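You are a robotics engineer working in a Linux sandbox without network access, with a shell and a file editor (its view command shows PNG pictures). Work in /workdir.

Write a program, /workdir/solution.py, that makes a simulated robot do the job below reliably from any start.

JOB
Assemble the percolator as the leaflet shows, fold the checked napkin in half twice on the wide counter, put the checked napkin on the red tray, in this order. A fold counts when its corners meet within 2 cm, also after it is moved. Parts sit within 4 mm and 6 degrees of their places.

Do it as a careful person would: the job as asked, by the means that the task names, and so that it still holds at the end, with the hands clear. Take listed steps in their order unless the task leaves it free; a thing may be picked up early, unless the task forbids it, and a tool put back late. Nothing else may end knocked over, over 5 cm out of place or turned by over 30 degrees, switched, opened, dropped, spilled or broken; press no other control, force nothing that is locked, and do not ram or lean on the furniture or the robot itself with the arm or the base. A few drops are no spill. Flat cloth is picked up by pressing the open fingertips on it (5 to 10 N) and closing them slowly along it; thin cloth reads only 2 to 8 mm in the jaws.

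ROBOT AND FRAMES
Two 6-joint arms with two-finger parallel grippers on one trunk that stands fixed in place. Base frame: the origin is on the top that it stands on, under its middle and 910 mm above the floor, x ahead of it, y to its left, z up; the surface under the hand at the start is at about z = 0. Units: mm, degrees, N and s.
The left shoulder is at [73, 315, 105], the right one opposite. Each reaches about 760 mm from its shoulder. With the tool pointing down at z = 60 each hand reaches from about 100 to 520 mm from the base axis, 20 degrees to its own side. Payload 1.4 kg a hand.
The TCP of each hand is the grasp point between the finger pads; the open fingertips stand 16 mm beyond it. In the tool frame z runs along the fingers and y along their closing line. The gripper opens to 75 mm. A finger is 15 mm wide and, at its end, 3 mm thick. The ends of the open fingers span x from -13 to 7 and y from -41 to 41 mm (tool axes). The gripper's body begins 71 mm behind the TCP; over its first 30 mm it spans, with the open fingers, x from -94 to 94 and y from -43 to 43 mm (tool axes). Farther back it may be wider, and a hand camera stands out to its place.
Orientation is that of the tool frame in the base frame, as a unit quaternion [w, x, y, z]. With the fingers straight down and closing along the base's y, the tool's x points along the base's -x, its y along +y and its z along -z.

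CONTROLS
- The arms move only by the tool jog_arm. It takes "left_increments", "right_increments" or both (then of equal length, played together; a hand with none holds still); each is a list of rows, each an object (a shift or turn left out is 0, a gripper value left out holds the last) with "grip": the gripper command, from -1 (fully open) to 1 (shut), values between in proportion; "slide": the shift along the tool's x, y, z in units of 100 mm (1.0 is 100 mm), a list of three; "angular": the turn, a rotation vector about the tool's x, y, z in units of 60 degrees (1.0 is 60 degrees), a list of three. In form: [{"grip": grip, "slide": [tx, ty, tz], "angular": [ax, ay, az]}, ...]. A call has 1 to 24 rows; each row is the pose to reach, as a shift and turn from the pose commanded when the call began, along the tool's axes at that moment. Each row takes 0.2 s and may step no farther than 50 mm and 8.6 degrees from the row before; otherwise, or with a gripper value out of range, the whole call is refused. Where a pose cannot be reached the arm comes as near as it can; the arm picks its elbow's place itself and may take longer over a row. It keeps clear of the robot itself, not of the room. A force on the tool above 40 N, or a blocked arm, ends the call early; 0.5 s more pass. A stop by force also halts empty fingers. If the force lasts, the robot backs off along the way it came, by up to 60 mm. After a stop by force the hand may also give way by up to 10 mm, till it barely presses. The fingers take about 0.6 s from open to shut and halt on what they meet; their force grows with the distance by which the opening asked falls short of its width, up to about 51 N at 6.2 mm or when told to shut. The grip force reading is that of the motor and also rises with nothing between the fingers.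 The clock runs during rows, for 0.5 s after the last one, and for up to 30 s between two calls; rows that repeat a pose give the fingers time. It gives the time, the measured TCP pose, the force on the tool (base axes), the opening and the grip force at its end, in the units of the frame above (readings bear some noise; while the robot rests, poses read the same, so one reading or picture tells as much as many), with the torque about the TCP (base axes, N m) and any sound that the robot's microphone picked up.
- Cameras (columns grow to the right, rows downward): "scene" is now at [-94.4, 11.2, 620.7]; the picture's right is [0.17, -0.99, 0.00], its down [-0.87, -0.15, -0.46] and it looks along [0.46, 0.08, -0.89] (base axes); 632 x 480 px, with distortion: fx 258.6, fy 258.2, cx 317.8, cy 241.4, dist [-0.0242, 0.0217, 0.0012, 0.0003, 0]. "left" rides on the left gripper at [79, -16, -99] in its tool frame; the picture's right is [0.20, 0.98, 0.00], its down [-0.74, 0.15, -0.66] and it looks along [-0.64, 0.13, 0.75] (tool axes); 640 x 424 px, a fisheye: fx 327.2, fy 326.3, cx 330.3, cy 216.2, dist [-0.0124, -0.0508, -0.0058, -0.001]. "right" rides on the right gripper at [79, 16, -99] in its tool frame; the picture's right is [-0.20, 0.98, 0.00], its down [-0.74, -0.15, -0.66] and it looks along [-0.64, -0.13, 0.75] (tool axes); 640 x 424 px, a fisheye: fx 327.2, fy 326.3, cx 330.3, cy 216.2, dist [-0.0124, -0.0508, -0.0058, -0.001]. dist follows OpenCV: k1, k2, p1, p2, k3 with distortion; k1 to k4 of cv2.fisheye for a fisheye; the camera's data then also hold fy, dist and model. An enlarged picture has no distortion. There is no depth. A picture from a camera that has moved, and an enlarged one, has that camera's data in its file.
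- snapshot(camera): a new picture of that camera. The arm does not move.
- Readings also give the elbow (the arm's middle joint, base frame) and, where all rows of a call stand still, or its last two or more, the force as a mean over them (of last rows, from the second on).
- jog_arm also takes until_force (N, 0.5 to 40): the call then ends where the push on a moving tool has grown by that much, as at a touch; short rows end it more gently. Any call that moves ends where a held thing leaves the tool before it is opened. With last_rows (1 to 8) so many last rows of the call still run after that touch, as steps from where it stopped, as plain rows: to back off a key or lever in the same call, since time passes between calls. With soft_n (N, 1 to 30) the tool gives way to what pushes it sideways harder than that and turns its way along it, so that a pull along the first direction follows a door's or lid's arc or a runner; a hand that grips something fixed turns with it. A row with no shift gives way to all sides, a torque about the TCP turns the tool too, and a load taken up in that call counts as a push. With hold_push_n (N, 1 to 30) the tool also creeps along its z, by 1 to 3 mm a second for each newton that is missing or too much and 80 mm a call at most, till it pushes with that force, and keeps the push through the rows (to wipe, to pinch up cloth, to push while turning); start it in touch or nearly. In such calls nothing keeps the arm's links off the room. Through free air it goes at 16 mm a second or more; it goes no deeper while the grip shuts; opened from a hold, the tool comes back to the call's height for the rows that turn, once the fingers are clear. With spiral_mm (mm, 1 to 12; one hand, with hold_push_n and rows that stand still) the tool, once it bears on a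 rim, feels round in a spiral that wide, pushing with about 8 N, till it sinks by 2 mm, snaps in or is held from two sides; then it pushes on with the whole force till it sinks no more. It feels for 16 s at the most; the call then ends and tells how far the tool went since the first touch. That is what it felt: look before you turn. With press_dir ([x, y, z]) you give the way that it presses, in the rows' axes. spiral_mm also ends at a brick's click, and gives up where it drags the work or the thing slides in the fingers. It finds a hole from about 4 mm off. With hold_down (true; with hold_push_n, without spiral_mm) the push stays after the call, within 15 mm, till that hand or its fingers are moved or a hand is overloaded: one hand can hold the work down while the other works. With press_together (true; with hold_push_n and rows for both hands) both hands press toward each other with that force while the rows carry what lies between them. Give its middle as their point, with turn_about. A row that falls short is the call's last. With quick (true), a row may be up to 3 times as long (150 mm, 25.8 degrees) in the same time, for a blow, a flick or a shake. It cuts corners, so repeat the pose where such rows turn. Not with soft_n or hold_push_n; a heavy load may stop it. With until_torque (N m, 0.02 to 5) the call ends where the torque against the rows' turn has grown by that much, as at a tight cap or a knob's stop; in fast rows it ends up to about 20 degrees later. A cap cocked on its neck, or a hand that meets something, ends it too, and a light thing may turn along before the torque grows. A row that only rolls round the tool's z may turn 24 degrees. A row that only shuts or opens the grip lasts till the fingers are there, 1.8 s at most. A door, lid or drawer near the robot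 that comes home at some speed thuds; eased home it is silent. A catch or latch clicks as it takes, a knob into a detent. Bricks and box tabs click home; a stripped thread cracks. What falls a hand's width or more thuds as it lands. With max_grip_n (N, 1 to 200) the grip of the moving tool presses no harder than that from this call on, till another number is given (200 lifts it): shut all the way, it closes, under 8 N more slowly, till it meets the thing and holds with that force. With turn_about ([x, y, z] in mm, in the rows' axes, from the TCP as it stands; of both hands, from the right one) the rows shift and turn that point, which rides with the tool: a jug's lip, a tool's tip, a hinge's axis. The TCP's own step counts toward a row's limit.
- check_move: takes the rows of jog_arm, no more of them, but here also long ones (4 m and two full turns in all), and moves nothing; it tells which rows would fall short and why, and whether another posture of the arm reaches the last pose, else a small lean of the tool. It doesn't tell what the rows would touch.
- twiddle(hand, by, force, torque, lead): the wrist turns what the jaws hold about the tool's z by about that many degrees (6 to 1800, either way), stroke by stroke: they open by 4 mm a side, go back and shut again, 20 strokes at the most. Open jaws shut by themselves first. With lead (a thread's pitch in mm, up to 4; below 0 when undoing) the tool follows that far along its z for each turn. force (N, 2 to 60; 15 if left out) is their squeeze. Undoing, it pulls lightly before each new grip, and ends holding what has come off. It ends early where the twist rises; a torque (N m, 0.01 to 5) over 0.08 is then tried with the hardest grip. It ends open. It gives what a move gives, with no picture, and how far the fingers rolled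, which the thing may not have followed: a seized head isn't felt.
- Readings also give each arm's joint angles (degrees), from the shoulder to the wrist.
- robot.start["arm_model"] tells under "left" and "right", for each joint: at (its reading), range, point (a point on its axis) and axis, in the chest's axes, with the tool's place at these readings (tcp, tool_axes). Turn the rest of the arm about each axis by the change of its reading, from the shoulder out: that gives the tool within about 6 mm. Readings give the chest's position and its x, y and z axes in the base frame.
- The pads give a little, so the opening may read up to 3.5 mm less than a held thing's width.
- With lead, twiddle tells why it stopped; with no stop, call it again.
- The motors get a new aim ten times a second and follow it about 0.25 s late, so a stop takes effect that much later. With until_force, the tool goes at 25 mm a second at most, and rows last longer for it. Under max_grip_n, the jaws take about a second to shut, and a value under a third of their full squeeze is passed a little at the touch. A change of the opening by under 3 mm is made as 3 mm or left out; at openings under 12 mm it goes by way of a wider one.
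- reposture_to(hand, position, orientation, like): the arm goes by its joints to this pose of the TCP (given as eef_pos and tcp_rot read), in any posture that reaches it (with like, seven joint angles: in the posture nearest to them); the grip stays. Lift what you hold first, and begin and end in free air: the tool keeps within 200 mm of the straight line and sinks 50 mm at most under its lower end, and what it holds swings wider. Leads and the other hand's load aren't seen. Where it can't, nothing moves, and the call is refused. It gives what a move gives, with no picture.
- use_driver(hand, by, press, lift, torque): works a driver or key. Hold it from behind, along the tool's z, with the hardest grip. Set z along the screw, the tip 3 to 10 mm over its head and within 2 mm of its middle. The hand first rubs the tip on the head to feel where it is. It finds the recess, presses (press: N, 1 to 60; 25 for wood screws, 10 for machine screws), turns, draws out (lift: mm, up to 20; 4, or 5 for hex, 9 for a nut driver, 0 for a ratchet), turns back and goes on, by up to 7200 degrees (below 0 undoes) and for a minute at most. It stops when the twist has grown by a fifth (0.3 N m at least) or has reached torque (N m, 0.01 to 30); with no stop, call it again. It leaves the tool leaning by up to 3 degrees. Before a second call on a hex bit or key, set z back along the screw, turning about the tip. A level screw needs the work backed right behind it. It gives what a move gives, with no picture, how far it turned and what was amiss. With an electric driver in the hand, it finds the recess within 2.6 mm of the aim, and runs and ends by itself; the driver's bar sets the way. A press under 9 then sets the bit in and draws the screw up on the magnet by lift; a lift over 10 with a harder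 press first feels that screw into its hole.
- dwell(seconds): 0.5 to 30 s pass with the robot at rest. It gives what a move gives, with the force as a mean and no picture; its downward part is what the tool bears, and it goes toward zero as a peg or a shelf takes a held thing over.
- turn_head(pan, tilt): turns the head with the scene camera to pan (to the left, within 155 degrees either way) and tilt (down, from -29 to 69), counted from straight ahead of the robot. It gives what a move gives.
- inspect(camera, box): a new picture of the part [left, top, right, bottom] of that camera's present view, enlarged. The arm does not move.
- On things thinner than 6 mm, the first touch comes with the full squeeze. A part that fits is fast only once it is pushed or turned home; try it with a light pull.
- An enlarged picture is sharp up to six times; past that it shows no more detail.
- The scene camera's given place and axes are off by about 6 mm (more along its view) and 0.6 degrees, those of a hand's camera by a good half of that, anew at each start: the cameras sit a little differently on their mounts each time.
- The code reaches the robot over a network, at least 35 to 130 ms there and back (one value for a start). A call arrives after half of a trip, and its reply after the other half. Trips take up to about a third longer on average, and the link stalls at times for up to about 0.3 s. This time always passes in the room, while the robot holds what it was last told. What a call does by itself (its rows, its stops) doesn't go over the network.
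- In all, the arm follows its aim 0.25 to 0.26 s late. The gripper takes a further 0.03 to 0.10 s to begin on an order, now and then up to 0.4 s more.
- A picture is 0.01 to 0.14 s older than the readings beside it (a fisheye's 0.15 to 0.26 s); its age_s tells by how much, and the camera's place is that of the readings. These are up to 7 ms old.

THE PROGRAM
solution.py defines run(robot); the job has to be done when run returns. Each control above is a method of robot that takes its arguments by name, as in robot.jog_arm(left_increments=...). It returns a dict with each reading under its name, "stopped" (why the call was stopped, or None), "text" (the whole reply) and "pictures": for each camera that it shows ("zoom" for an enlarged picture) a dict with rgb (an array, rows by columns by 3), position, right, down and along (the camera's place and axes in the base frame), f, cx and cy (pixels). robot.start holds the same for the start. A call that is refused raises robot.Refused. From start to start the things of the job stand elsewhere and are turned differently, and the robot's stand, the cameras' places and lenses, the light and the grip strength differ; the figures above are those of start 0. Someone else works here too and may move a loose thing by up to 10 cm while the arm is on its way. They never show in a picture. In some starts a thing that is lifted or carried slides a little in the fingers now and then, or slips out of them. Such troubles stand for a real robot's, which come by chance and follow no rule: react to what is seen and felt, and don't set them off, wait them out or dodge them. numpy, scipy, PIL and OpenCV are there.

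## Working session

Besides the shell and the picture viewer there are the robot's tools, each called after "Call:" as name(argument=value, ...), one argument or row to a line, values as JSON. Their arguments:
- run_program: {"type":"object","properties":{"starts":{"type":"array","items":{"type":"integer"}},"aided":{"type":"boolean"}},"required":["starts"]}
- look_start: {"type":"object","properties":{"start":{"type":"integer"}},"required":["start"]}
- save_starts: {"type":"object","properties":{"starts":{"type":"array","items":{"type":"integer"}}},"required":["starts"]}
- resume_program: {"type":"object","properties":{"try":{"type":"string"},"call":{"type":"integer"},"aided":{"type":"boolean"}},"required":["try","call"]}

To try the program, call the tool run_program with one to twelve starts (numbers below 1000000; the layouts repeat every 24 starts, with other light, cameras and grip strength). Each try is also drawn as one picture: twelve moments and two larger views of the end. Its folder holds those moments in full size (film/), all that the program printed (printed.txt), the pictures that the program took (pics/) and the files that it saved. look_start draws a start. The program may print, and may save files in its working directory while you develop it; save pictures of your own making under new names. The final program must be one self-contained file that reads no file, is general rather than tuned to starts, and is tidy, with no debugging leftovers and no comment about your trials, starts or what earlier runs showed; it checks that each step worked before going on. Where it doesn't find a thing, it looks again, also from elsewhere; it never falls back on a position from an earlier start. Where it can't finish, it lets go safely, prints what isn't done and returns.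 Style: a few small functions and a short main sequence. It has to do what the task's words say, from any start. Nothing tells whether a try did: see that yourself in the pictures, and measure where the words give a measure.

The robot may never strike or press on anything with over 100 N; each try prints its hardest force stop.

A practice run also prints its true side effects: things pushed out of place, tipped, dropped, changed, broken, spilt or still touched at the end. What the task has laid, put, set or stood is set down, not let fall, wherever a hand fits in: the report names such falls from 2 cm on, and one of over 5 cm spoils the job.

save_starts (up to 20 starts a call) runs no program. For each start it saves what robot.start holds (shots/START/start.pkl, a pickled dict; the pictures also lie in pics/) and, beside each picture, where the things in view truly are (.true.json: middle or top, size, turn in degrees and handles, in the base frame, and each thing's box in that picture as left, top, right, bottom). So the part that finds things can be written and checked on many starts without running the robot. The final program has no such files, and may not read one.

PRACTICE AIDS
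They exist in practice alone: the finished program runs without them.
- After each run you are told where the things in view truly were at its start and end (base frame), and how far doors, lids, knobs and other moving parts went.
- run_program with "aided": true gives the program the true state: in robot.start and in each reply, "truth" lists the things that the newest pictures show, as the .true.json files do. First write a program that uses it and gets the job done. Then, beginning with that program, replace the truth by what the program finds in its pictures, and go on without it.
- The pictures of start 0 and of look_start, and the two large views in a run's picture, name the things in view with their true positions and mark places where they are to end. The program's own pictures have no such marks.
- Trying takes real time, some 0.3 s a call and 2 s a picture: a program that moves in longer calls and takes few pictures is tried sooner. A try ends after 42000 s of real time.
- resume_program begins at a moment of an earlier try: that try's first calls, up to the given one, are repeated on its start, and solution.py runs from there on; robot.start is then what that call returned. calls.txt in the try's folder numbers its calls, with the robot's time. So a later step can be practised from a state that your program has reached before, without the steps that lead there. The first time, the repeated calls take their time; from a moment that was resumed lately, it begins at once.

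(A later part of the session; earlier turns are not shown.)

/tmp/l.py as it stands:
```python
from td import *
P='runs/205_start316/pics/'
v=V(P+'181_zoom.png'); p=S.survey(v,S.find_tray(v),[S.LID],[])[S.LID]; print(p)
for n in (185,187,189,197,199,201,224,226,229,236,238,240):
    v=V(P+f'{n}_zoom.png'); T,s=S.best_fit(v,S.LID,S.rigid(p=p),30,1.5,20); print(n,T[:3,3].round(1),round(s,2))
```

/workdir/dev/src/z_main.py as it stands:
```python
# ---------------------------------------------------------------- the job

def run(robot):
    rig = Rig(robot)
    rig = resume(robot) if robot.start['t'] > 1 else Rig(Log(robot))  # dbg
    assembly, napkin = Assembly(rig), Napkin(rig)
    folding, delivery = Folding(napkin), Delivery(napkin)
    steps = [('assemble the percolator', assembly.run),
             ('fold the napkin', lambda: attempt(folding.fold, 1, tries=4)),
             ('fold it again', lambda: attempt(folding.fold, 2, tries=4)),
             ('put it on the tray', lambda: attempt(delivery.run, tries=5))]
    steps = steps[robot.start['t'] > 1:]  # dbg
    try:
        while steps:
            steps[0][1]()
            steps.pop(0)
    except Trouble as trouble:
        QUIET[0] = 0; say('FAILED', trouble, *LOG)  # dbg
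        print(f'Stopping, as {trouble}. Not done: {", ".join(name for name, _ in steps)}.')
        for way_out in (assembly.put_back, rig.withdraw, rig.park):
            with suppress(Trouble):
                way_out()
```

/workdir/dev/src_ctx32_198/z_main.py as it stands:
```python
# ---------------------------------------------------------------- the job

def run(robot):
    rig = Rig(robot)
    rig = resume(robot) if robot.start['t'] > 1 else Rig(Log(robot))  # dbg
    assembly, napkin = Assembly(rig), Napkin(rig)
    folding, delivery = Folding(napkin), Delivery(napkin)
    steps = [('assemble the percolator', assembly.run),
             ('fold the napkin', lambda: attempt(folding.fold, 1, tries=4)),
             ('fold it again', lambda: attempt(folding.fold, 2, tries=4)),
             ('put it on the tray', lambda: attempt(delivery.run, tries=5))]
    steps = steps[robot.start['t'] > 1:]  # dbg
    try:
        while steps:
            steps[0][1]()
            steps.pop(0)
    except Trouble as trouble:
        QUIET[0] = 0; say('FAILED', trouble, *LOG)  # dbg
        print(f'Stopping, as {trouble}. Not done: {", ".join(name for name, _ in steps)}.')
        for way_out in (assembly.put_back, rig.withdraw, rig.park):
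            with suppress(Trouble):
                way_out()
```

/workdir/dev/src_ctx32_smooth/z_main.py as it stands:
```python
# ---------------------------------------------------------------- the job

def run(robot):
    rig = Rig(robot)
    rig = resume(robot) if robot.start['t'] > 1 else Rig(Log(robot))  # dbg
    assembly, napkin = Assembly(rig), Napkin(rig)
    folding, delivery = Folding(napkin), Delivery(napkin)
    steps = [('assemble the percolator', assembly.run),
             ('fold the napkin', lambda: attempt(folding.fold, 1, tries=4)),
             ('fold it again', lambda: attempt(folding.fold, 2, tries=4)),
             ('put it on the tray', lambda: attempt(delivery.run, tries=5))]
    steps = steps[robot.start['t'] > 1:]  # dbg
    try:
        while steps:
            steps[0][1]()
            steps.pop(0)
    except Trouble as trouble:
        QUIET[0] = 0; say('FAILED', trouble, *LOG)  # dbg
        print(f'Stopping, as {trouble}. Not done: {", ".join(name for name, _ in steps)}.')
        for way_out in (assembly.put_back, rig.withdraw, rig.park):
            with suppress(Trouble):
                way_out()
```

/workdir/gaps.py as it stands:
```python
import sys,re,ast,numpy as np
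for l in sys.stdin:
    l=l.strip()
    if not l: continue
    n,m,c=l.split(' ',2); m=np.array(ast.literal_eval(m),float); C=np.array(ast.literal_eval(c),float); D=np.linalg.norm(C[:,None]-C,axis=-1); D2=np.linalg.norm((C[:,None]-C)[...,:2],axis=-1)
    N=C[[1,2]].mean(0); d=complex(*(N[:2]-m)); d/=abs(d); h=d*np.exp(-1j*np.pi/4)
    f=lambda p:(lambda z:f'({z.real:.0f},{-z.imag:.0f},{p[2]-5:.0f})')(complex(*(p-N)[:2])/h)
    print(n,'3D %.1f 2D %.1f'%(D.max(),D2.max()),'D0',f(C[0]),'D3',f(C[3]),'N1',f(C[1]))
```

```bash
cd /workdir; grep -v '# dbg' dev/src/f_folding.py
```

```text
# ---------------------------------------------------------------- handling the napkin

PRESS = 9  # the force of the fingertips on the cloth
LEVEL = -1  # the tilt at which both fingers bear about alike once they press
RIDGE = 50  # the opening with which the middle of the napkin is pinched
BEYOND = {'left': 1.5, 'right': -0.5}  # how far past the middle that is; the lower layer's corner is to stay uncovered
LANDING = 275  # x of the fingertips when they have laid a fold down
ON_CLOTH = lattice(range(-30, 11, 5), [LEVEL], [0])
IN_AIR = lattice(range(-30, 51, 5), range(-10, 61, 10), [0])
AT_CORNER = {'left': lattice((25, 35), [-8.2], (40, 50)), 'right': lattice([0], [-6.6], [-31])}
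STROKING = lattice((25, 40), (0, -15), (50, 25, 75))
HOVER = 6.5  # how far above the flat cloth the fingertips stroke it
BITE, SCRAPE = {'left': 38, 'right': 46}, 10  # the opening and the force with which a corner is scraped up
ASIDE = {'left': 6, 'right': -3.5}  # how far left of the corner that begins, as a leaning hand creeps to the right
DRAG = {'left': 3, 'right': 7}  # how far the open hand goes at least before it shuts
LYING = np.array([172, 159])  # how long the lying half looks on its right and left side when the corners will meet
UNROLL = 18  # how far a corner unrolls from the jaws when they open
LIFT = 130  # how high the corners are held while the crease forms
SIDE = 343  # of the open napkin
AMPLE = 22  # room for a hand


def slanted(arm, p, forward, lean, tilt, swing):
    """The pose with the tips at p that closes along `forward` turned by the swing, tilts that way and leans inward."""
    yaw = heading(forward) + swing
    return tilted(tips_at(p, yaw - 90 * arm.sign, lean), towards(yaw), tilt)


def upper_side(T):
    """The way from the lower finger of a tilted hand to the upper one."""
    return T[:3, 1] * np.sign(T[2, 1])


def between(a, b):
    """The room between two hands, each given as balls (x, y, z, radius)."""
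    a, b = a[..., None, :], b[..., None, :, :]
    return np.min(norm(a[..., :3] - b[..., :3]) - a[..., 3] - b[..., 3], (-2, -1))


def plan_hands(points, forward, wishes, stances, posts):
    """For both hands, the stances (lean, tilt, skew) nearest to the wished ones that leave them room; and that room."""
    rooms, bodies, costs = [], [], []
    for arm, p in points.items():
        room, body = zip(*(arm.clearance(slanted(arm, p, forward, *stance), posts) for stance in stances))
        rooms.append(np.array(room))
        bodies.append(np.array(body))
        costs.append(np.sum(((stances - wishes[arm]) / [20, 15, 12]) ** 2, 1) + 0.5 * np.maximum(15 - rooms[-1], 0))
    apart = between(bodies[0][:, None], bodies[1])
    i, j = np.unravel_index(np.argmin(costs[0][:, None] + costs[1] + 0.5 * np.maximum(30 - apart, 0)), apart.shape)
    return dict(zip(points, stances[[i, j]])), min(rooms[0][i], rooms[1][j], apart[i, j])


def roomiest(arm, poses, posts):
    """The room that the hand has in the best of the poses, earlier ones preferred, and the index of that one."""
    best = (-np.inf, 0)
    for i, T in enumerate(poses):
        if best[0] < AMPLE - i:
            best = max(best, (min(arm.clearance(T, posts)[0], AMPLE) - i, i))
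    return best


def motion(centre, move, angle):
    """A level motion that turns things about the centre and shifts them."""
    return rigid(about_z(angle), centre + move) @ rigid(p=-centre)


def oblong_room(poses, half, posts):
    """The room between the posts and an oblong with these half sides at the poses (x, y, heading)."""
    room = np.inf
    for place, radius, _ in posts:
        d = (place[0] - poses[..., 0] + 1j * (place[1] - poses[..., 1])) * np.exp(-1j * np.radians(poses[..., 2]))
        dx, dy = np.abs(d.real) - half[0], np.abs(d.imag) - half[1]
        room = np.minimum(room, np.hypot(np.maximum(dx, 0), np.maximum(dy, 0)) + np.minimum(np.maximum(dx, dy), 0) - radius)
    return room


class Napkin:
    """Where the napkin lies, and the ways of sliding it."""

    def __init__(self, rig):
        self.rig = rig
        self.posts = self.seen = self.rim = self.corners = None

    def look(self, near=None):
        """Find the napkin, on the counter's right part or near a given place."""
        self.seen = overview(self.rig, COUNTER if near is None else plane(near - 200, near + 200, 1, 2))
        self.rim = silhouette(self.seen)
        self.corners = corners_of(self.seen, self.rim)
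        if near is not None and norm(self.middle - near) > 70:
            self.look(self.middle)

    def survey(self, near=None):
        """Begin a step with the hands clear, and with a new look at the napkin and at what stands round it."""
        self.rig.withdraw()
        self.look(near)
        self.posts, self.rig.on_cloth = obstacles(self.rig), True

    @property
    def folds(self):
        """How often the napkin is folded, by its size."""
        errors = np.abs(np.sort(self.sides) - SIDE / np.array([[1, 1], [2, 1], [2, 2]])).max(1)
        if errors.min() > 55:
            raise Trouble('the napkin does not lie flat and square')
        return errors.argmin()

    @property
    def middle(self):
        return self.corners.mean(0)

    @property
    def forward(self):
        near_left, near_right, far_right, far_left = self.corners
        return unit(far_left - near_left + far_right - near_right)

    @property
    def sides(self):
        """The napkin's lengths away from the robot and across."""
        edges = norm(self.corners - np.roll(self.corners, 1, 0))
        return np.array([edges[::2].mean(), edges[1::2].mean()])

    @property
    def barriers(self):
        """The posts that the lying napkin can run into."""
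        bases = [(arm.base + [0, y, 0], 50 - abs(y) / 4, 0) for arm in self.rig.arms for y in (-65, 0, 65)]
        return self.posts[:1] + self.posts[-3:] + bases

    def edge(self, p, way):
        """The point where the napkin ends, going that way from p."""
        offsets = self.rim - p
        reach = offsets[np.abs(offsets @ np.cross(way, UP)) < 25] @ way
        return p + way * np.median(reach[reach > 0])

    def check(self, arms, sigma):
        if not all(calibrate(arm, self.seen, sigma) for arm in arms):
            raise Trouble('the napkin is not where it was seen')

    def approach(self, arm, p, yaws, motions, width, force):
        """Press the open fingers on the cloth at p, in the pose that leaves the hand most room during the motions."""
        rig, poses = self.rig, [tips_at(p, yaw, lean) for yaw in yaws for lean in (0, -15, 15, -30, 30)]
        rooms = [min(arm.clearance(M @ T, self.posts)[0] for M in [np.eye(4), rigid(p=UP * 30), *motions]) for T in poses]
        best = np.argmax(np.minimum(rooms, 20) - [60 * T[2, 2] - 0.02 * arm.solve(T)[1] for T in poses])
        if rooms[best] < -10:
            raise Trouble('there is no room for the hand')
        rig.go({arm: arm.swing(arm.raised(poses[best], 210))}, width=width)
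        rig.go({arm: arm.raised(poses[best], 110)})
        self.check([arm], 3)
        rig.go({arm: arm.raised(poses[best], 55)}, step=25)
        rig.settle({arm: shift(poses[best], UP * 22)}, 2, step=25)
        rig.touch(arm, p[2] + 1, force, 10)

    def slide(self, arm, p, motions, yaws=np.arange(0, 360, 15)):
        """Press on the cloth at p and take it through the motions; its layers keep their places on each other."""
        self.approach(arm, p, yaws, motions[::-3], 75, PRESS)
        first = arm.pose
        for M in [*motions, motions[-1]]:
            self.rig.level([arm], PRESS)
            step = motion(arm.tip, (apply(M @ first, TIP) - arm.tip) * FLAT, np.degrees(gap(arm.pose, M @ first)[5]))
            self.rig.go({arm: step @ arm.pose}, 12, 5, hold_push_n=PRESS, press_dir=downward(arm), hold_down=True)
        self.rig.go({arm: shift(arm.pose, UP * 45)}, step=15)
        self.rig.rise(arm, 200)

    def arrange(self, half, hands, places, cost):
        """Slide the napkin to a place (x, y, heading) of low cost where each hand has room in one of its poses on it."""
        def worth(place):
            T = rigid(about_z(place[2]), place * FLAT)
            room = min(oblong_room(place, half, self.barriers) + 20, AMPLE)
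            for arm, poses in hands.items():
                room = min(room, roomiest(arm, T @ poses, self.posts)[0]) if room > -20 else room
            return room - cost(place)

        goal = max(places, key=worth)
        for margin in (8, 12, 16, 24, 32):
            length, width = self.sides
            now = at_height(self.middle, heading(self.forward) + 90 * (length < 0.75 * width))
            if worth(now) > worth(goal) - margin:
                return
            change = goal - now + UP * 5 * np.clip((goal - now)[2] / 3, -1, 1)
            motions = [motion(self.middle, step * FLAT, step[2]) for step in np.linspace(0, change, int(norm(change) / 11) + 3)[1:]]
            self.slide(self.rig.right, self.middle, motions, now[2] + (np.arange(0, 360, 30) if half[0] == half[1] else np.array([90, 270, 290])))
            self.look()
        raise Trouble('the napkin does not slide to where there is room')


class Folding:
    """Folds the napkin by pinching it up along its middle with both hands and laying it down doubled."""

    def __init__(self, napkin):
        self.rig, self.napkin = napkin.rig, napkin

    def grips(self):
        """The points near the middle of the left and right edge at which the hands pinch."""
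        napkin = self.napkin
        near_left, near_right, far_right, far_left = napkin.corners
        across = unit(2 * unit(near_left - near_right + far_left - far_right) + np.cross(UP, napkin.forward))
        return {arm: napkin.edge(napkin.middle + napkin.forward * BEYOND[arm.side], across * arm.sign) - across * arm.sign * 16 for arm in self.rig.arms}

    def route(self, grips, forward, stances, steps):
        """The hands' poses at each step (ahead, height, tilt) from the grip points, each planned from the one before."""
        paths = {arm: [] for arm in grips}
        for ahead, height, tilts in steps:
            points = {arm: p + forward * ahead + UP * height for arm, p in grips.items()}
            wishes = {arm: (stances[arm][0], tilt, 0) for arm, tilt in zip(grips, np.broadcast_to(tilts, 2))}
            stances, room = plan_hands(points, forward, wishes, IN_AIR, self.napkin.posts)
            for arm in grips:
                paths[arm].append(slanted(arm, points[arm], forward, *stances[arm]))
        return paths

    def descend(self, grips, stances):
        """Bring the open hands just over the grip points, checking on the way that they see the napkin where it was."""
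        rig, forward = self.rig, self.napkin.forward
        paths = self.route(grips, forward, stances, [(0, 80, 0), (0, 130, 0), (0, 240, 30)])
        low = {arm: slanted(arm, grips[arm], forward, *stances[arm]) for arm in grips}
        rig.go({arm: arm.swing(path[2]) for arm, path in paths.items()}, width=75)
        rig.go({arm: path[1] for arm, path in paths.items()})
        for arm in grips:
            if not arm.mount.any():
                arm.find_mount()
        self.napkin.check(grips, 0.5)
        rig.go({arm: [paths[arm][0], shift(low[arm], UP * 30)] for arm in grips}, step=25, width=RIDGE)
        self.napkin.check(grips, 0.5)
        rig.settle({arm: shift(T, UP * 10) for arm, T in low.items()}, 1.2, step=25)

    def pinch(self):
        """Press the fingertips on the cloth, gather a ridge between them, shut them on it, and raise it."""
        rig, arms = self.rig, self.rig.arms
        span, parted = rig.left.tip - rig.right.tip, 0
        for arm in arms:
            rig.touch(arm, 0, PRESS, 8, hold_down=True)
        for width in (RIDGE - 10, RIDGE - 20):
            rig.level(arms, PRESS)
            crept = np.clip(norm(span) - norm(rig.left.tip - rig.right.tip), 0, 10)  # the soft wrists give as they press
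            parted += crept
            apart = {arm: inv(arm.pose) @ shift(arm.pose, unit(span) * arm.sign * crept) for arm in arms}
            rig.jog({arm: [jog_row(apart[arm], width + more) for more in (10, 5, 0, 0)] for arm in arms},
                    hold_push_n=PRESS, press_dir=downward(*arms), hold_down=True)
        for arm in arms:
            rig.push(arm, 1, 10)
        while not rig.jog(dict.fromkeys(arms, [jog_row(np.eye(4), 0)] * 3)):
            pass
        rig.go({arm: shift(arm.pose, UP * 45 + unit(span) * arm.sign * (3 - parted)) for arm in arms}, step=15)
        if min(arm.width for arm in arms) < 1:
            raise Trouble('the fingers catch no cloth')

    def touch_down(self):
        """Feel for the lying cloth, as the hands' heights are not known well where they lay it down."""
        for arm in self.rig.arms:
            self.rig.touch(arm, 3, 2, 6)

    def let_go(self, forward, stances):
        """Raise the upper fingers of the tilted hands off the cloth, and draw the lower ones out from under it."""
        rig = self.rig
        opened = {arm: shift(arm.pose, 18 * upper_side(arm.pose)) for arm in rig.arms}
        rig.go(opened, step=8, width=38)
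        clear = {arm: apply(T, TIP) - 25 * unit(T[:3, 2] * FLAT) for arm, T in opened.items()}
        rig.go(self.route(clear, forward, stances, [(0, 10, 45), (-10, 30, 45), (20, 145, 45)]), step=15)

    def landing(self):
        """The place between the pot and the microwave where a fold is laid down."""
        pot, (wall, radius, _) = self.napkin.posts[0][0], self.napkin.posts[-1]
        return np.array([LANDING, min((pot[1] - 44 + wall[1] + radius) / 2, -150), 0])

    def first_fold(self):
        """Pinch the napkin up along its middle till both halves hang, and lay it down doubled."""
        rig, napkin, hang = self.rig, self.napkin, SIDE / 2 - 10
        now = at_height(napkin.middle, heading(napkin.forward))
        hands = {arm: [slanted(arm, about_z(-now[2]) @ (p - napkin.middle), towards(0), lean, LEVEL, 0) for lean in (-10, 0, -25, 10)]
                 for arm, p in self.grips().items()}
        napkin.arrange((175, 175), hands, now + lattice(range(-150, 1, 15), range(-120, 61, 15), [0]),
                       lambda place: 0.06 * norm(place - now))
        grips, forward = self.grips(), napkin.forward
        stances, room = plan_hands(grips, forward, dict.fromkeys(grips, (0, LEVEL, 0)), ON_CLOTH, napkin.posts)
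        self.descend(grips, stances)
        self.pinch()
        grips = {arm: p + np.cross(UP, forward) * arm.sign * 4 for arm, p in grips.items()}
        rig.go(self.route(grips, forward, stances, [(0, 70, 0), (0, 110, 10), (0, hang + 20, 30)]), step=15)
        half = norm(np.subtract(*grips.values())) / 2
        ends = {arm: self.landing() + [0, arm.sign * half, 0] for arm in grips}
        steps = [(hang + 45, hang + 20, 40), (hang + 25, hang, 40), (hang - 20, hang - 20, 40), (hang - 60, hang - 52, 40), (10, 20, 45), (0, 13, 45)]
        paths = self.route(ends, towards(0), stances, steps)
        rig.go({arm: path[0] for arm, path in paths.items()}, step=15)
        rig.go({arm: path[1:] for arm, path in paths.items()}, step=15)
        self.touch_down()
        rig.settle({arm: shift(path[-1], [0, -4 * arm.sign, 0]) for arm, path in paths.items()}, 2.5, step=10)
        self.let_go(towards(0), stances)

    def second_fold(self):
        """Turn the doubled napkin lengthwise, take its far corners, draw it out a little, and lay them on the near ones."""
        rig, napkin, arms = self.rig, self.napkin, self.rig.arms[::-1]
        hands = {arm: [slanted(arm, [160, arm.sign * 75, 0], towards(0), *stance) for stance in AT_CORNER[arm.side]] for arm in arms}
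        napkin.arrange((175, 88), hands, lattice((280, 295, 310), range(-260, -110, 10), (0, 8, 16, 24)),
                       lambda place: norm((place - self.landing() - [20, 25, 0]) * [0.3, 0.05, 0.4]))
        corners = [Corner(napkin, arm, place) for arm, place in zip(arms, napkin.corners[2:])]
        grips = {corner.arm: corner.take() for corner in corners}
        Flip(self, grips, corners[0].inset).run()

    def fold(self, number):
        """Make the first or the second fold, unless it is there already, and check it."""
        self.napkin.survey()
        if self.napkin.folds < number:
            (self.first_fold, self.second_fold)[self.napkin.folds]()
            self.napkin.look()
        if self.napkin.folds < number:
            raise Trouble('the fold has not formed')


class Flip:
    """Turns the far half over by its held corners. Where the crease forms decides whether the corners meet."""

    def __init__(self, folding, grips, inset):
        self.folding, self.rig, self.grips, self.inset = folding, folding.rig, grips, inset
        self.forward, self.stances = folding.napkin.forward, dict.fromkeys(grips, (30, 0, 0))
        self.corner = folding.napkin.corners[1] + self.forward * 130  # the loose corner of the lying half
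        self.span = self.trail = None  # between the hands; how far the right one is ahead of that corner and left of it
        self.slack = np.array([-6.0, -2.0])  # by how much the right and the left hand keep inside the usual arc

    def look(self, within):
        """Follow the lying half by its near corners, and tell where the crease's ends are if they show."""
        middle = self.corner + about_z(45) @ self.forward * 120
        view = self.rig.scene(middle[0] + np.array([-150, 130]), middle[1] + np.array([-150, 150]))
        seen = layers(view, plane(middle - 180, middle + 180, 1, 1))
        rim, ways = silhouette(seen, 0.03), [about_z(angle) @ self.forward for angle in (-145, 135, -40, 40)]
        corner, other, *crease = (p if stands_free(seen, p := outermost(rim, way), way) else p * np.nan for way in ways)
        if norm(corner - self.corner) < within:
            self.corner = corner
        if abs(norm(other - corner) - 165) < 12:
            self.forward = towards(heading(other - corner) - 93)
        return crease

    def excess(self, crease):
        """How much too long the lying half is on the right and on the left; a hidden end is taken to be like the other."""
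        sides = crease - self.corner
        excess = sides @ (unit(sides[0]) if np.isfinite(sides).all() else self.forward) - LYING
        known = np.abs(excess) < 45
        return np.where(known, excess, excess[known].sum())

    def follow(self, within):
        """Look, and keep to the line on which the cloth trails, as a pull to the side would turn the lying half."""
        self.look(within)
        self.trail = (self.rig.right.tip - self.corner) @ np.c_[self.forward, np.cross(UP, self.forward)]

    def lead(self, steps):
        """Take the held corners through the steps (ahead of the lying corner, height, tilt)."""
        left, paths = np.cross(UP, self.forward), {arm: [] for arm in self.grips}
        skew = self.trail[1] / self.trail[0] - self.inset / 135
        for step in steps:
            inward = unit(self.forward * (SIDE / 2 - step[0]) - UP * (step[1] - 15)) * min((step[1] - 15) / 50, 1)
            ends = self.corner + left * (self.inset + skew * step[0]) + [0 * UP, left * self.span + UP * 8] + np.outer(self.slack, inward)
            for arm, path in self.folding.route(dict(zip(paths, ends)), self.forward, self.stances, [step]).items():
                paths[arm] += path
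        self.rig.go(paths, step=12)
        self.rig.settle({arm: path[-1] for arm, path in paths.items()}, 3, step=12)

    def taut_span(self):
        """Part the hands till the cloth between them tugs at the resting one."""
        left, right = self.rig.arms
        way = unit(left.tip - right.tip)
        for step in range(14):
            rest = right.tip
            self.rig.go({left: shift(left.pose, way * 5)})
            if step and (right.tip - rest) @ way > 0.7:
                break
        return norm(left.tip - right.tip)

    def draw_out(self):
        """Drag the napkin forward by its raised end. How it trails tells more of how far in from its side it is held."""
        closer = {arm: p - np.cross(UP, self.forward) * (arm.sign * 6 + 14) for arm, p in self.grips.items()}
        closer[self.rig.left] += self.forward * 10 + UP * 12  # the folded edge would kink too far out if it sagged
        self.rig.go(self.folding.route(closer, self.forward, self.stances, [(5, 60, 20), (30, 100, 30), (75, LIFT - 4, 40)]), step=12)
        self.span = self.taut_span() - 11
        self.follow(100)
        self.inset += np.clip((self.trail[1] - self.span) / 6 + 26, 3, 16)

    def turn_over(self):
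        """Bring the corners together. Tell the excess, and how far a flap that is too short has dragged the lying half."""
        end = UNROLL + (self.span - 115) / 8
        self.lead([(160, LIFT, 30)])
        self.follow(50)
        self.lead([(113, 99, 30), (74, 65, 40)])
        self.lead([(43, 34, 40), (end, 15, (20, 40))])
        return self.excess(self.look(35)), (self.rig.right.tip - self.corner) @ self.forward - end

    def let_go(self, arm, *onward):
        """Open the hand a little, draw it off its corner, and take it on through the further steps."""
        rig = self.rig
        rig.go({arm: shift(arm.pose, 9 * upper_side(arm.pose))}, step=4, width=20)
        points = {other: other.tip + np.cross(UP, self.forward) * other.sign * 28 for other in rig.arms}
        rig.go({arm: self.folding.route(points, self.forward, self.stances, [(-35, 0, 30), (-38, 35, 30), *onward])[arm]}, step=10)

    def smooth(self):
        """Stroke out the hump that the left hand's grip has left, just above the flat cloth, as far as there is room."""
        rig, (arm, other), left = self.rig, self.rig.arms, np.cross(UP, self.forward)
        places = self.corner + np.linspace(self.forward * 10 + left * 168, self.forward * 75 + left * 60, 7)
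        holding = other.clearance(other.pose)[1]

        def is_free(T):
            room, body = arm.clearance(T, self.folding.napkin.posts)
            return min(room, between(body, holding) - 8) > 8

        strokes = [list(takewhile(is_free, (slanted(arm, p, self.forward, *stance) for p in places))) for stance in STROKING]
        if stroke := max(strokes, key=len)[::-1]:
            rig.go({arm: [shift(stroke[-1], UP * 55), shift(stroke[0], UP * 55), shift(stroke[0], UP * 20)]}, step=15)
            rig.touch(arm, 3, 2, 8)
            hover = UP * (arm.tip[2] + HOVER)
            rig.go({arm: shift(arm.pose, UP * 15)}, step=8)
            rig.settle({arm: shift(stroke[0], hover + UP * 5)})
            for T in stroke[1:]:
                rig.go({arm: shift(T, hover)}, step=8)
        rig.rise(arm, 180)

    def run(self):
        self.draw_out()
        ahead = np.clip(self.trail[0], 225, 255)
        for attempt in range(3):
            excess, dragged = self.turn_over()
            if attempt == 2 or dragged < 10 + 3 * attempt and max(-excess[0], abs(excess[1] - excess[0]) / 2) < 18:
                break
            self.lead([(75, 65, 30), (160, LIFT - 10, 30)])
            self.slack = self.slack - np.clip(excess * 0.3 + dragged * 0.4, -6, 8)
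            self.lead([(230, LIFT - 10, 30), (ahead + 10 + self.slack[0], LIFT, 40)])
            self.follow(70)
        self.rig.go(self.folding.route({arm: arm.tip for arm in self.grips}, self.forward, self.stances, [(0, 0, 40)]))
        self.let_go(self.rig.left)
        self.smooth()
        self.let_go(self.rig.right, (-8, 155, 45))


class Corner:
    """A far corner of the doubled napkin, and the hand that takes it."""

    def __init__(self, napkin, arm, place):
        self.rig, self.napkin, self.arm, self.place = napkin.rig, napkin, arm, place
        self.bite, stances = BITE[arm.side], AT_CORNER[arm.side]
        room, best = roomiest(arm, [slanted(arm, place - napkin.forward * 12, napkin.forward, *stance) for stance in stances], napkin.posts)
        if room < 0:
            raise Trouble('there is no room for the hand')
        self.stance = stances[best]
        self.out = about_z(self.stance[2]) @ napkin.forward
        self.inset = None  # how far in from the napkin's side the right hand holds it

    def pose(self, distance, z):
        """The hand's pose at the height z, with the open outer finger that far beyond the corner."""
        p = self.place + self.out * (distance - self.bite / 2) + np.cross(UP, self.out) * ASIDE[self.arm.side]
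        return self.arm.raised(slanted(self.arm, p, self.napkin.forward, *self.stance), z)

    @property
    def slope(self):
        """The tilt that the hand really has; it nears zero as the inner finger comes down on the cloth."""
        closing = self.arm.pose[:3, 1]
        return np.degrees(np.arcsin(closing[2] * np.sign(closing @ self.out)))

    def locate(self):
        """Find the counter's height and the corner's place from close by."""
        rig, arm = self.rig, self.arm
        above = self.pose(15, 45)
        rig.go({arm: shift(above, -15 * above[:3, 0] * FLAT)}, step=10, width=self.bite)
        self.place = corner_seen(arm, self.place, self.out, 50)
        rig.settle({arm: self.pose(15, 18)}, 3, step=15)
        rig.touch(arm, 0, 4, 8)
        with suppress(Trouble):
            self.place = corner_seen(arm, self.place, self.out, 40)
        rig.go({arm: shift(arm.pose, UP * 25)}, step=10)
        return self.place

    def drag(self, distances, widths):
        arm = self.arm
        rows = [jog_row(inv(arm.pose) @ shift(arm.pose, -self.out * d), width) for d, width in zip(distances, widths)]
        self.rig.jog({arm: rows}, hold_push_n=SCRAPE, press_dir=downward(arm), hold_down=True)

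    def scrape(self):
        """Sweep the corner into the jaws. The soft wrist, bent by the drag, keeps the outer finger under both layers."""
        rig, arm = self.rig, self.arm
        rig.settle({arm: self.pose(5, 8)}, step=10)
        rig.push(arm, SCRAPE, 6, hold_down=True)
        start = arm.tip
        for _ in range(10):
            if (start - arm.tip) @ self.out < (DRAG[arm.side] if self.slope > -3.7 else 14):
                self.drag((3, 6, 9), [None] * 3)
        self.drag(np.arange(1, 7) * 1.5, self.bite - np.arange(1, 7) * 4)
        rig.jaws(arm, 0, 0)

    def depth(self, seen):
        """How far in from the side the lifted corner is held; the cloth's edge then falls back less beside the jaws."""
        ahead, aside = np.moveaxis((seen.grid - self.arm.tip) @ np.c_[self.out, np.cross(UP, self.out) * self.arm.sign], -1, 0)
        near, far = (np.mean(seen.counter[(np.abs(ahead) < 50) & (np.abs(aside - y) < 9)]) for y in (-2, 50))
        return np.clip(26 - 63 * (far - near), -4, 22)

    def is_held(self):
        """Lift the corner and look whether a layer has stayed behind."""
        rig, arm = self.rig, self.arm
        rig.go({arm: shift(arm.pose, UP * 35 + self.out * 20)}, step=10)
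        rig.go({arm: self.pose(-35, 50)}, step=10)
        seen = layers(arm.look(), plane(arm.tip - 110, arm.tip + 110, 1, 1))
        cleared = (self.place - outermost(silhouette(seen, 0.015), self.out)) @ self.out
        self.inset = self.depth(seen)
        return arm.width > 1.3 and cleared > (23 if arm is rig.left else 32)

    def take(self):
        """Get hold of the corner with all its layers, lean the hand out of the other's way, and tell where it is."""
        rig, arm = self.rig, self.arm
        rig.go({arm: arm.swing(self.pose(15, 220))}, width=self.bite)
        rig.go({arm: self.pose(15, 120)})
        calibrate(arm, self.napkin.seen, 2)
        home = self.locate()
        for _ in range(5):
            self.scrape()
            if self.is_held():
                self.place, self.stance = home, (30, 0, self.stance[2] / 2)
                rig.go({arm: self.pose(self.bite / 2 - 40, 20)}, step=10)
                return home - self.out * 40
            rig.go({arm: self.pose(-11, 8)}, step=8)
            self.stance = self.stance * [1, 0, 1] + [0, max(self.stance[1], -6.5), 0]
            self.locate()
        raise Trouble('the fingers do not catch the corner')
```

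```bash
cd /workdir; cp /tmp/l.py l_tmp.py; python3 l_tmp.py; python3 gaps.py < ends/205.txt; python3 gaps.py < ends/198.txt; cat km.py | head -30
```

```text
[289.5 328.    4. ]
185 [2.872e+02 3.302e+02 2.000e-01] 0.46
187 [287.1 327.9  -1. ] 0.37
189 [290.3 324.7  -2.9] 0.29
197 [287.4 330.4   0. ] 0.45
199 [287.2 327.8  -1.3] 0.36
201 [289.1 325.5  -1.4] 0.27
224 [283.6 327.    5.1] 0.4
226 [283.9 327.6   2. ] 0.31
229 [283.1 322.3   4.6] 0.25
236 [282.9 327.6   4.5] 0.42
238 [284.2 327.1   1.8] 0.35
240 [286.3 322.9   3.3] 0.29
312 3D 16.6 2D 16.5 D0 (5,4,3) D3 (13,4,2) N1 (-3,-1,0)
313 3D 42.4 2D 39.2 D0 (5,-4,18) D3 (35,-9,16) N1 (-3,1,0)
314 3D 20.3 2D 20.2 D0 (17,3,2) D3 (16,3,1) N1 (-3,-3,0)
316 3D 24.5 2D 24.3 D0 (-17,-8,4) D3 (6,0,1) N1 (-2,-0,0)
317 3D 25.1 2D 23.8 D0 (14,10,8) D3 (9,5,12) N1 (-4,-5,0)
318 3D 15.6 2D 15.3 D0 (-2,11,3) D3 (-2,7,10) N1 (-3,-4,0)
319 3D 19.9 2D 19.6 D0 (8,3,10) D3 (17,1,3) N1 (-2,-1,0)
320 3D 13.4 2D 13.0 D0 (-10,6,3) D3 (-3,10,2) N1 (-1,-1,0)
321 3D 12.4 2D 12.1 D0 (4,6,3) D3 (4,4,2) N1 (-4,-4,0)
322 3D 12.2 2D 11.2 D0 (-0,7,3) D3 (-3,-1,11) N1 (-3,-4,0)
323 3D 31.9 2D 31.9 D0 (16,-9,2) D3 (30,9,0) N1 (2,-6,0)
300 3D 28.6 2D 28.6 D0 (12,22,2) D3 (20,16,0) N1 (-3,-2,0)
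301 3D 25.9 2D 25.8 D0 (6,20,2) D3 (-2,13,11) N1 (-4,-4,0)
302 3D 13.7 2D 13.2 D0 (-3,-4,5) D3 (9,1,1) N1 (-2,-2,0)
303 3D 14.2 2D 14.0 D0 (-11,-5,3) D3 (2,0,3) N1 (-2,-0,0)
304 3D 11.0 2D 10.8 D0 (-7,-3,3) D3 (1,3,1) N1 (-1,-2,0)
305 3D 15.0 2D 10.6 D0 (3,2,3) D3 (5,-2,12) N1 (-4,-4,0)
306 3D 13.3 2D 13.0 D0 (-2,-8,3) D3 (6,-2,1) N1 (-5,-3,0)
307 3D 24.2 2D 22.5 D0 (3,-17,0) D3 (14,3,9) N1 (-3,-4,0)
308 3D 14.7 2D 14.1 D0 (-3,-8,6) D3 (-3,7,10) N1 (-2,-3,0)
309 3D 9.0 2D 8.9 D0 (-6,-6,2) D3 (2,-1,1) N1 (-0,-1,0)
310 3D 23.1 2D 23.1 D0 (-17,-9,1) D3 (-10,-6,9) N1 (-3,-3,0)
311 3D 18.5 2D 18.4 D0 (-12,-8,2) D3 (1,-1,3) N1 (-4,-2,0)
"""km.py N : top-down close-ups of the folded-edge corner pair at the end of final-build runs (needs ends/N.txt); rings 10, 20 mm"""
import sys,glob,json,ast,cv2,numpy as np
from replay import S
ims=[]
for N in sys.argv[1:]:
  for l in open(f'ends/{N}.txt'):
    n,m,c=l.split(' ',2); m=np.array([*ast.literal_eval(m),0.]); C=np.array(ast.literal_eval(c),float)[[1,2]].mean(0)*S.FLAT
    p=sorted(glob.glob(f'runs/{N}_start{n}/pics/*zoom.png'))[-1]; pic=json.load(open(p[:-4]+'.json')); pic['rgb']=cv2.imread(p)[...,::-1]; v=S.View(pic)
    h=S.heading(C-m)+135; rim=S.silhouette(S.layers(v,S.plane(m-170,m+170,6,1))); M=S.outermost(rim,S.towards(h+135))
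    g=S.plane((-15,-65),(65,15),0,.25)[::-1,::-1]@S.about_z(h).T+M+S.UP*6; im=np.nan_to_num(v.top_down(g)).astype(np.float32)
    im=(im+1.5*(im-cv2.GaussianBlur(im,(0,0),5))).clip(0,255).astype(np.uint8)[...,::-1].copy()
    for r in (40,80): cv2.circle(im,(60,260),r,(255,0,0),1)
    cv2.putText(im,n,(2,18),0,.6,(0,0,0),2); ims.append(im)
n=6; ims+=[ims[0]*0]*(-len(ims)%n); cv2.imwrite('pics/m.png',np.vstack([np.hstack(ims[i:i+n]) for i in range(0,len(ims),n)]))
```

```bash
cd /workdir; grep -v '# dbg' dev/src/g_delivery.py; grep -v '# dbg' dev/src/z_main.py
```

```text
# ---------------------------------------------------------------- the way to the tray

HALF = 90  # half the side of the twice folded napkin
TOW = 108  # from its middle to where it is towed
POSES = np.stack(np.meshgrid(np.arange(100, 500, 10), np.arange(-300, 300, 10), np.arange(-30, 140, 6), indexing='ij'), -1)
STEPS = lattice(*[(-1, 0, 1)] * 3).astype(int)


def tightness(room):
    return 1 + (np.maximum(25 - room, 0) / 8) ** 2


def towed(poses, goal, share):
    """Where the napkin gets to from these poses (x, y, heading) on that share of a straight tow by its closed corner."""
    diagonal = np.exp(1j * np.radians(poses[..., 2] + 45))
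    grip = poses[..., 0] + 1j * poses[..., 1] + TOW * diagonal
    way = np.exp(1j * np.angle(complex(*goal[:2]) - grip))
    length = share * (np.abs(complex(*goal[:2]) - grip) + TOW - 10)  # lifting the corner draws it on as well
    skew = np.angle(diagonal / way)
    turn = 2 * np.arctan(np.tan(skew / 2) * np.exp(-length / 145)) - skew
    middle = grip + way * length - TOW * diagonal * np.exp(1j * turn)
    return np.stack([middle.real, middle.imag, poses[..., 2] + np.degrees(turn)], -1)


def tow_cost(poses, tray, posts, base):
    """How bad it is to tow the napkin from these poses on to the tray."""
    path = np.array([towed(poses, tray[:3, 3], share) for share in np.linspace(0, 1, 10)])
    change, cramped = path[-1] - poses, 0
    for angle in np.radians([poses[..., 2] + 30, poses[..., 2] + 60]):
        finger = poses * FLAT + 115 * np.stack([np.cos(angle), np.sin(angle), 0 * angle], -1)
        cramped += np.maximum(185 - norm(finger - base), 0) + np.maximum(22 - off_tray(tray, finger), 0)
    effort = np.mean(tightness(oblong_room(path, (HALF, HALF), posts) + 10), 0)
    return effort * norm(change * FLAT) / 5 + (change[..., 2] / 8) ** 2 + (change[..., 2] / 18) ** 4 + 5 * cramped


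def plan_lane(pose, tray, posts, base):
    """The poses (x, y, heading) through which the napkin slides to where it is best towed on to the tray."""
    square = lattice(*[np.linspace(-TRAY_HALF, TRAY_HALF, 9)] * 2, [0])
    rim = [(p, -10, 0) for p in apply(tray, square[np.abs(square).max(1) == TRAY_HALF])]
    costs, stop = tightness(oblong_room(POSES, (HALF, HALF), posts + rim)), tow_cost(POSES, tray, posts, base)
    to_go, lengths = stop, 0.5 * norm(STEPS)
    for _ in range(90):
        to_go = np.minimum(stop, costs + grey_erosion(to_go, structure=-lengths.reshape(3, 3, 3), mode='nearest'))
    index, path = np.unravel_index(norm(POSES - pose).argmin(), stop.shape), [pose]
    while to_go[index] < stop[index] - 4 * (len(path) == 1):
        options = np.clip(index + STEPS, 0, np.array(stop.shape) - 1)
        index = tuple(options[np.argmin(to_go[tuple(options.T)] + lengths)])
        path.append(POSES[index])
    return uniform_filter1d(np.array(path + path[-1:] * 2, float), 5, axis=0, mode='nearest') if path[1:] else []


class Delivery:
    """Takes the folded napkin to the tray. It stays lying all the way, as its layers would slip if it hung."""

    def __init__(self, napkin):
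        self.rig, self.napkin = napkin.rig, napkin
        self.heading, self.tray = 0, None  # the way that the second crease faces

    def follow(self, path):
        """Find the napkin after a move through these poses, and which of its sides is the second crease."""
        poses = np.array([self.pose, *path])[::-1]
        self.napkin.look(poses[0] * FLAT)
        distances = norm(poses * FLAT - self.napkin.middle)
        expected = poses[np.argmax(distances < distances.min() + 30), 2]
        self.heading = expected + (heading(self.napkin.forward) - expected + 45) % 90 - 45

    @property
    def pose(self):
        return at_height(self.napkin.middle, self.heading)

    @property
    def tip(self):
        """The place of the closed corner, which stands about 10 mm high."""
        shown, eye = outermost(self.napkin.rim, towards(self.heading + 45)), self.rig.lens.eye
        return shown + (eye - shown) * FLAT * 10 / eye[2]

    def motions(self, poses):
        """The motions that take the napkin from where it lies to these poses (x, y, heading)."""
        return [motion(self.napkin.middle, change * FLAT, change[2]) for change in poses - self.pose]

    def stage(self):
        """Slide the napkin round the pot, till it lies before the tray."""
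        rig, napkin = self.rig, self.napkin
        posts = [*napkin.barriers, leaflet(rig, napkin.posts[0][0])]
        for _ in range(10):
            pose = self.pose
            path = plan_lane(pose, self.tray, posts, rig.left.base)
            if len(path) < 5:
                return
            arm = rig.right if pose[1] < -120 else rig.left
            reach = np.maximum(norm((path - pose) * FLAT) / 170, (path[:, 1] + 170) / 100 * (arm is rig.right))
            path = path[np.maximum.accumulate(reach) < 1]
            napkin.slide(arm, napkin.middle, self.motions(path))
            self.follow(path)
        raise Trouble('the napkin does not get to the tray')

    def tow(self):
        """Squeeze the tip of the closed corner, where all layers hang together, and draw the napkin over the tray's rim."""
        rig, napkin, arm, way = self.rig, self.napkin, self.rig.left, towards(self.heading + 45)
        tip = at_height(self.tip, TRAY_FLOOR * (off_tray(self.tray, self.tip) < 0))
        path = [towed(self.pose, self.tray[:3, 3], share) for share in np.linspace(0.1, 1, 10)]
        motions = self.motions(path)
        napkin.approach(arm, tip - way * 9, heading(way) + np.array([0, 180]), [shift(M, UP * 30) for M in motions[::3]], 54, 3)
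        with suppress(Trouble):
            rows = [jog_row(np.eye(4), width) for width in range(52, 12, -4)]
            rig.jog({arm: rows}, hold_push_n=1, press_dir=downward(arm))
        rig.jaws(arm, 11, 6, 0, 0, 0)
        if arm.width < 1:
            raise Trouble('the fingers catch no cloth')
        held = arm.pose
        rig.go({arm: shift(held, UP * 40)}, step=10)
        rig.go({arm: [arm.raised(M @ held, 32) for M in motions]}, step=8)
        rig.go({arm: arm.raised(motions[-1] @ held, TRAY_FLOOR + 8)}, step=8)
        rig.jaws(arm, 20, 40, 54)
        rig.rise(arm, 200)
        self.follow(path)

    def tidy(self):
        """Slide the napkin clear of the tray's rim."""
        napkin = self.napkin
        for _ in range(3):
            if off_tray(self.tray, napkin.rim).max() < -9:
                return
            goal = at_height(self.tray[:3, 3], self.heading + (heading(self.tray[:3, 0]) - self.heading + 45) % 90 - 45)
            path = np.linspace(self.pose, goal, 6)[1:]
            napkin.slide(self.rig.left, at_height(napkin.middle, TRAY_FLOOR), self.motions(path))
            self.follow(path)

    def run(self):
        napkin = self.napkin
        napkin.survey(napkin.middle)
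        self.follow([])
        self.tray = find_tray(self.rig.scene((110, 620), (90, 640), (0, 20)))
        if off_tray(self.tray, self.tip) > -35 and off_tray(self.tray, napkin.middle) > 0:
            self.stage()
        if off_tray(self.tray, napkin.middle) > -60:
            self.tow()
        self.tidy()
        if napkin.folds < 2 or off_tray(self.tray, napkin.rim).max() > 0:
            raise Trouble('the napkin does not lie folded on the tray')


# ---------------------------------------------------------------- the job

def run(robot):
    rig = Rig(robot)
    assembly, napkin = Assembly(rig), Napkin(rig)
    folding, delivery = Folding(napkin), Delivery(napkin)
    steps = [('assemble the percolator', assembly.run),
             ('fold the napkin', lambda: attempt(folding.fold, 1, tries=4)),
             ('fold it again', lambda: attempt(folding.fold, 2, tries=4)),
             ('put it on the tray', lambda: attempt(delivery.run, tries=5))]
    try:
        while steps:
            steps[0][1]()
            steps.pop(0)
    except Trouble as trouble:
        print(f'Stopping, as {trouble}. Not done: {", ".join(name for name, _ in steps)}.')
        for way_out in (assembly.put_back, rig.withdraw, rig.park):
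            with suppress(Trouble):
                way_out()
```

```bash
cd /workdir; rm l_tmp.py; python3 td.py TUXZ12 runs/205_start313 runs/205_start323 runs/205_start316 runs/205_start314 runs/205_start319; cat replay.py | head -60
```

```text
"""Offline views of a dev run's flip: R=load('runs/176_start174') -> rig, view(name)"""
import pickle,json,glob,os,re,cv2,numpy as np,types
S=types.ModuleType('S'); exec(open('/workdir/solution.py').read(),S.__dict__); S.say=lambda *a:None
def load(d):
    n=int(d.split('start')[-1]); _,start=pickle.load(open(f'dev/cal_{n}.pkl','rb'))
    L=open(d+'/out.txt').read().split('\n'); call=int([l for l in L if l.startswith('down')][-1].split('#')[-1])
    calls=[l.split() for l in open(d+'/calls.txt') if l[0].isdigit()]; t=float([c for c in calls if int(c[0])==call][0][1])
    f=min(glob.glob(f'dev/st/{n}_*.pkl'),key=lambda f:abs(float(f[:-4].split('_')[-1])-t)); cal,more=pickle.load(open(f,'rb'))
    rig=S.Rig(types.SimpleNamespace(start=start))
    for a,c in zip(rig.arms,cal): a.offsets,a.bias,a.mount,a.cov=c
    pics=sorted(p[:-5] for p in glob.glob(d+'/pics/*.json')); shots=[int(c[0]) for c in calls if c[3] in('snapshot','inspect')]
    pics=dict(zip(shots[::-1],pics[::-1]))
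    def view(k):
        p=pics[k]; pic=json.load(open(p+'.json')); pic['rgb']=cv2.imread(p+'.png')[...,::-1]; v=S.View(pic)
        arm=rig.right if p.endswith('right') else rig.left if p.endswith('left') else None
        if arm:
            arm.read=v.pose@S.inv(arm.camera); arm.q=arm.invert(arm.read,arm.solve(arm.read)[0])[0]; arm.width=2.5
            v.pose=arm.pose@S.shift(arm.camera,arm.mount)
            for s in(-1,1): v.hide(S.apply(arm.pose,(S.FINGER+[0,1.2,0])*[1,s,1]))
        return v
    return rig,view,[s for s in shots if s<=call],more[1],L
```

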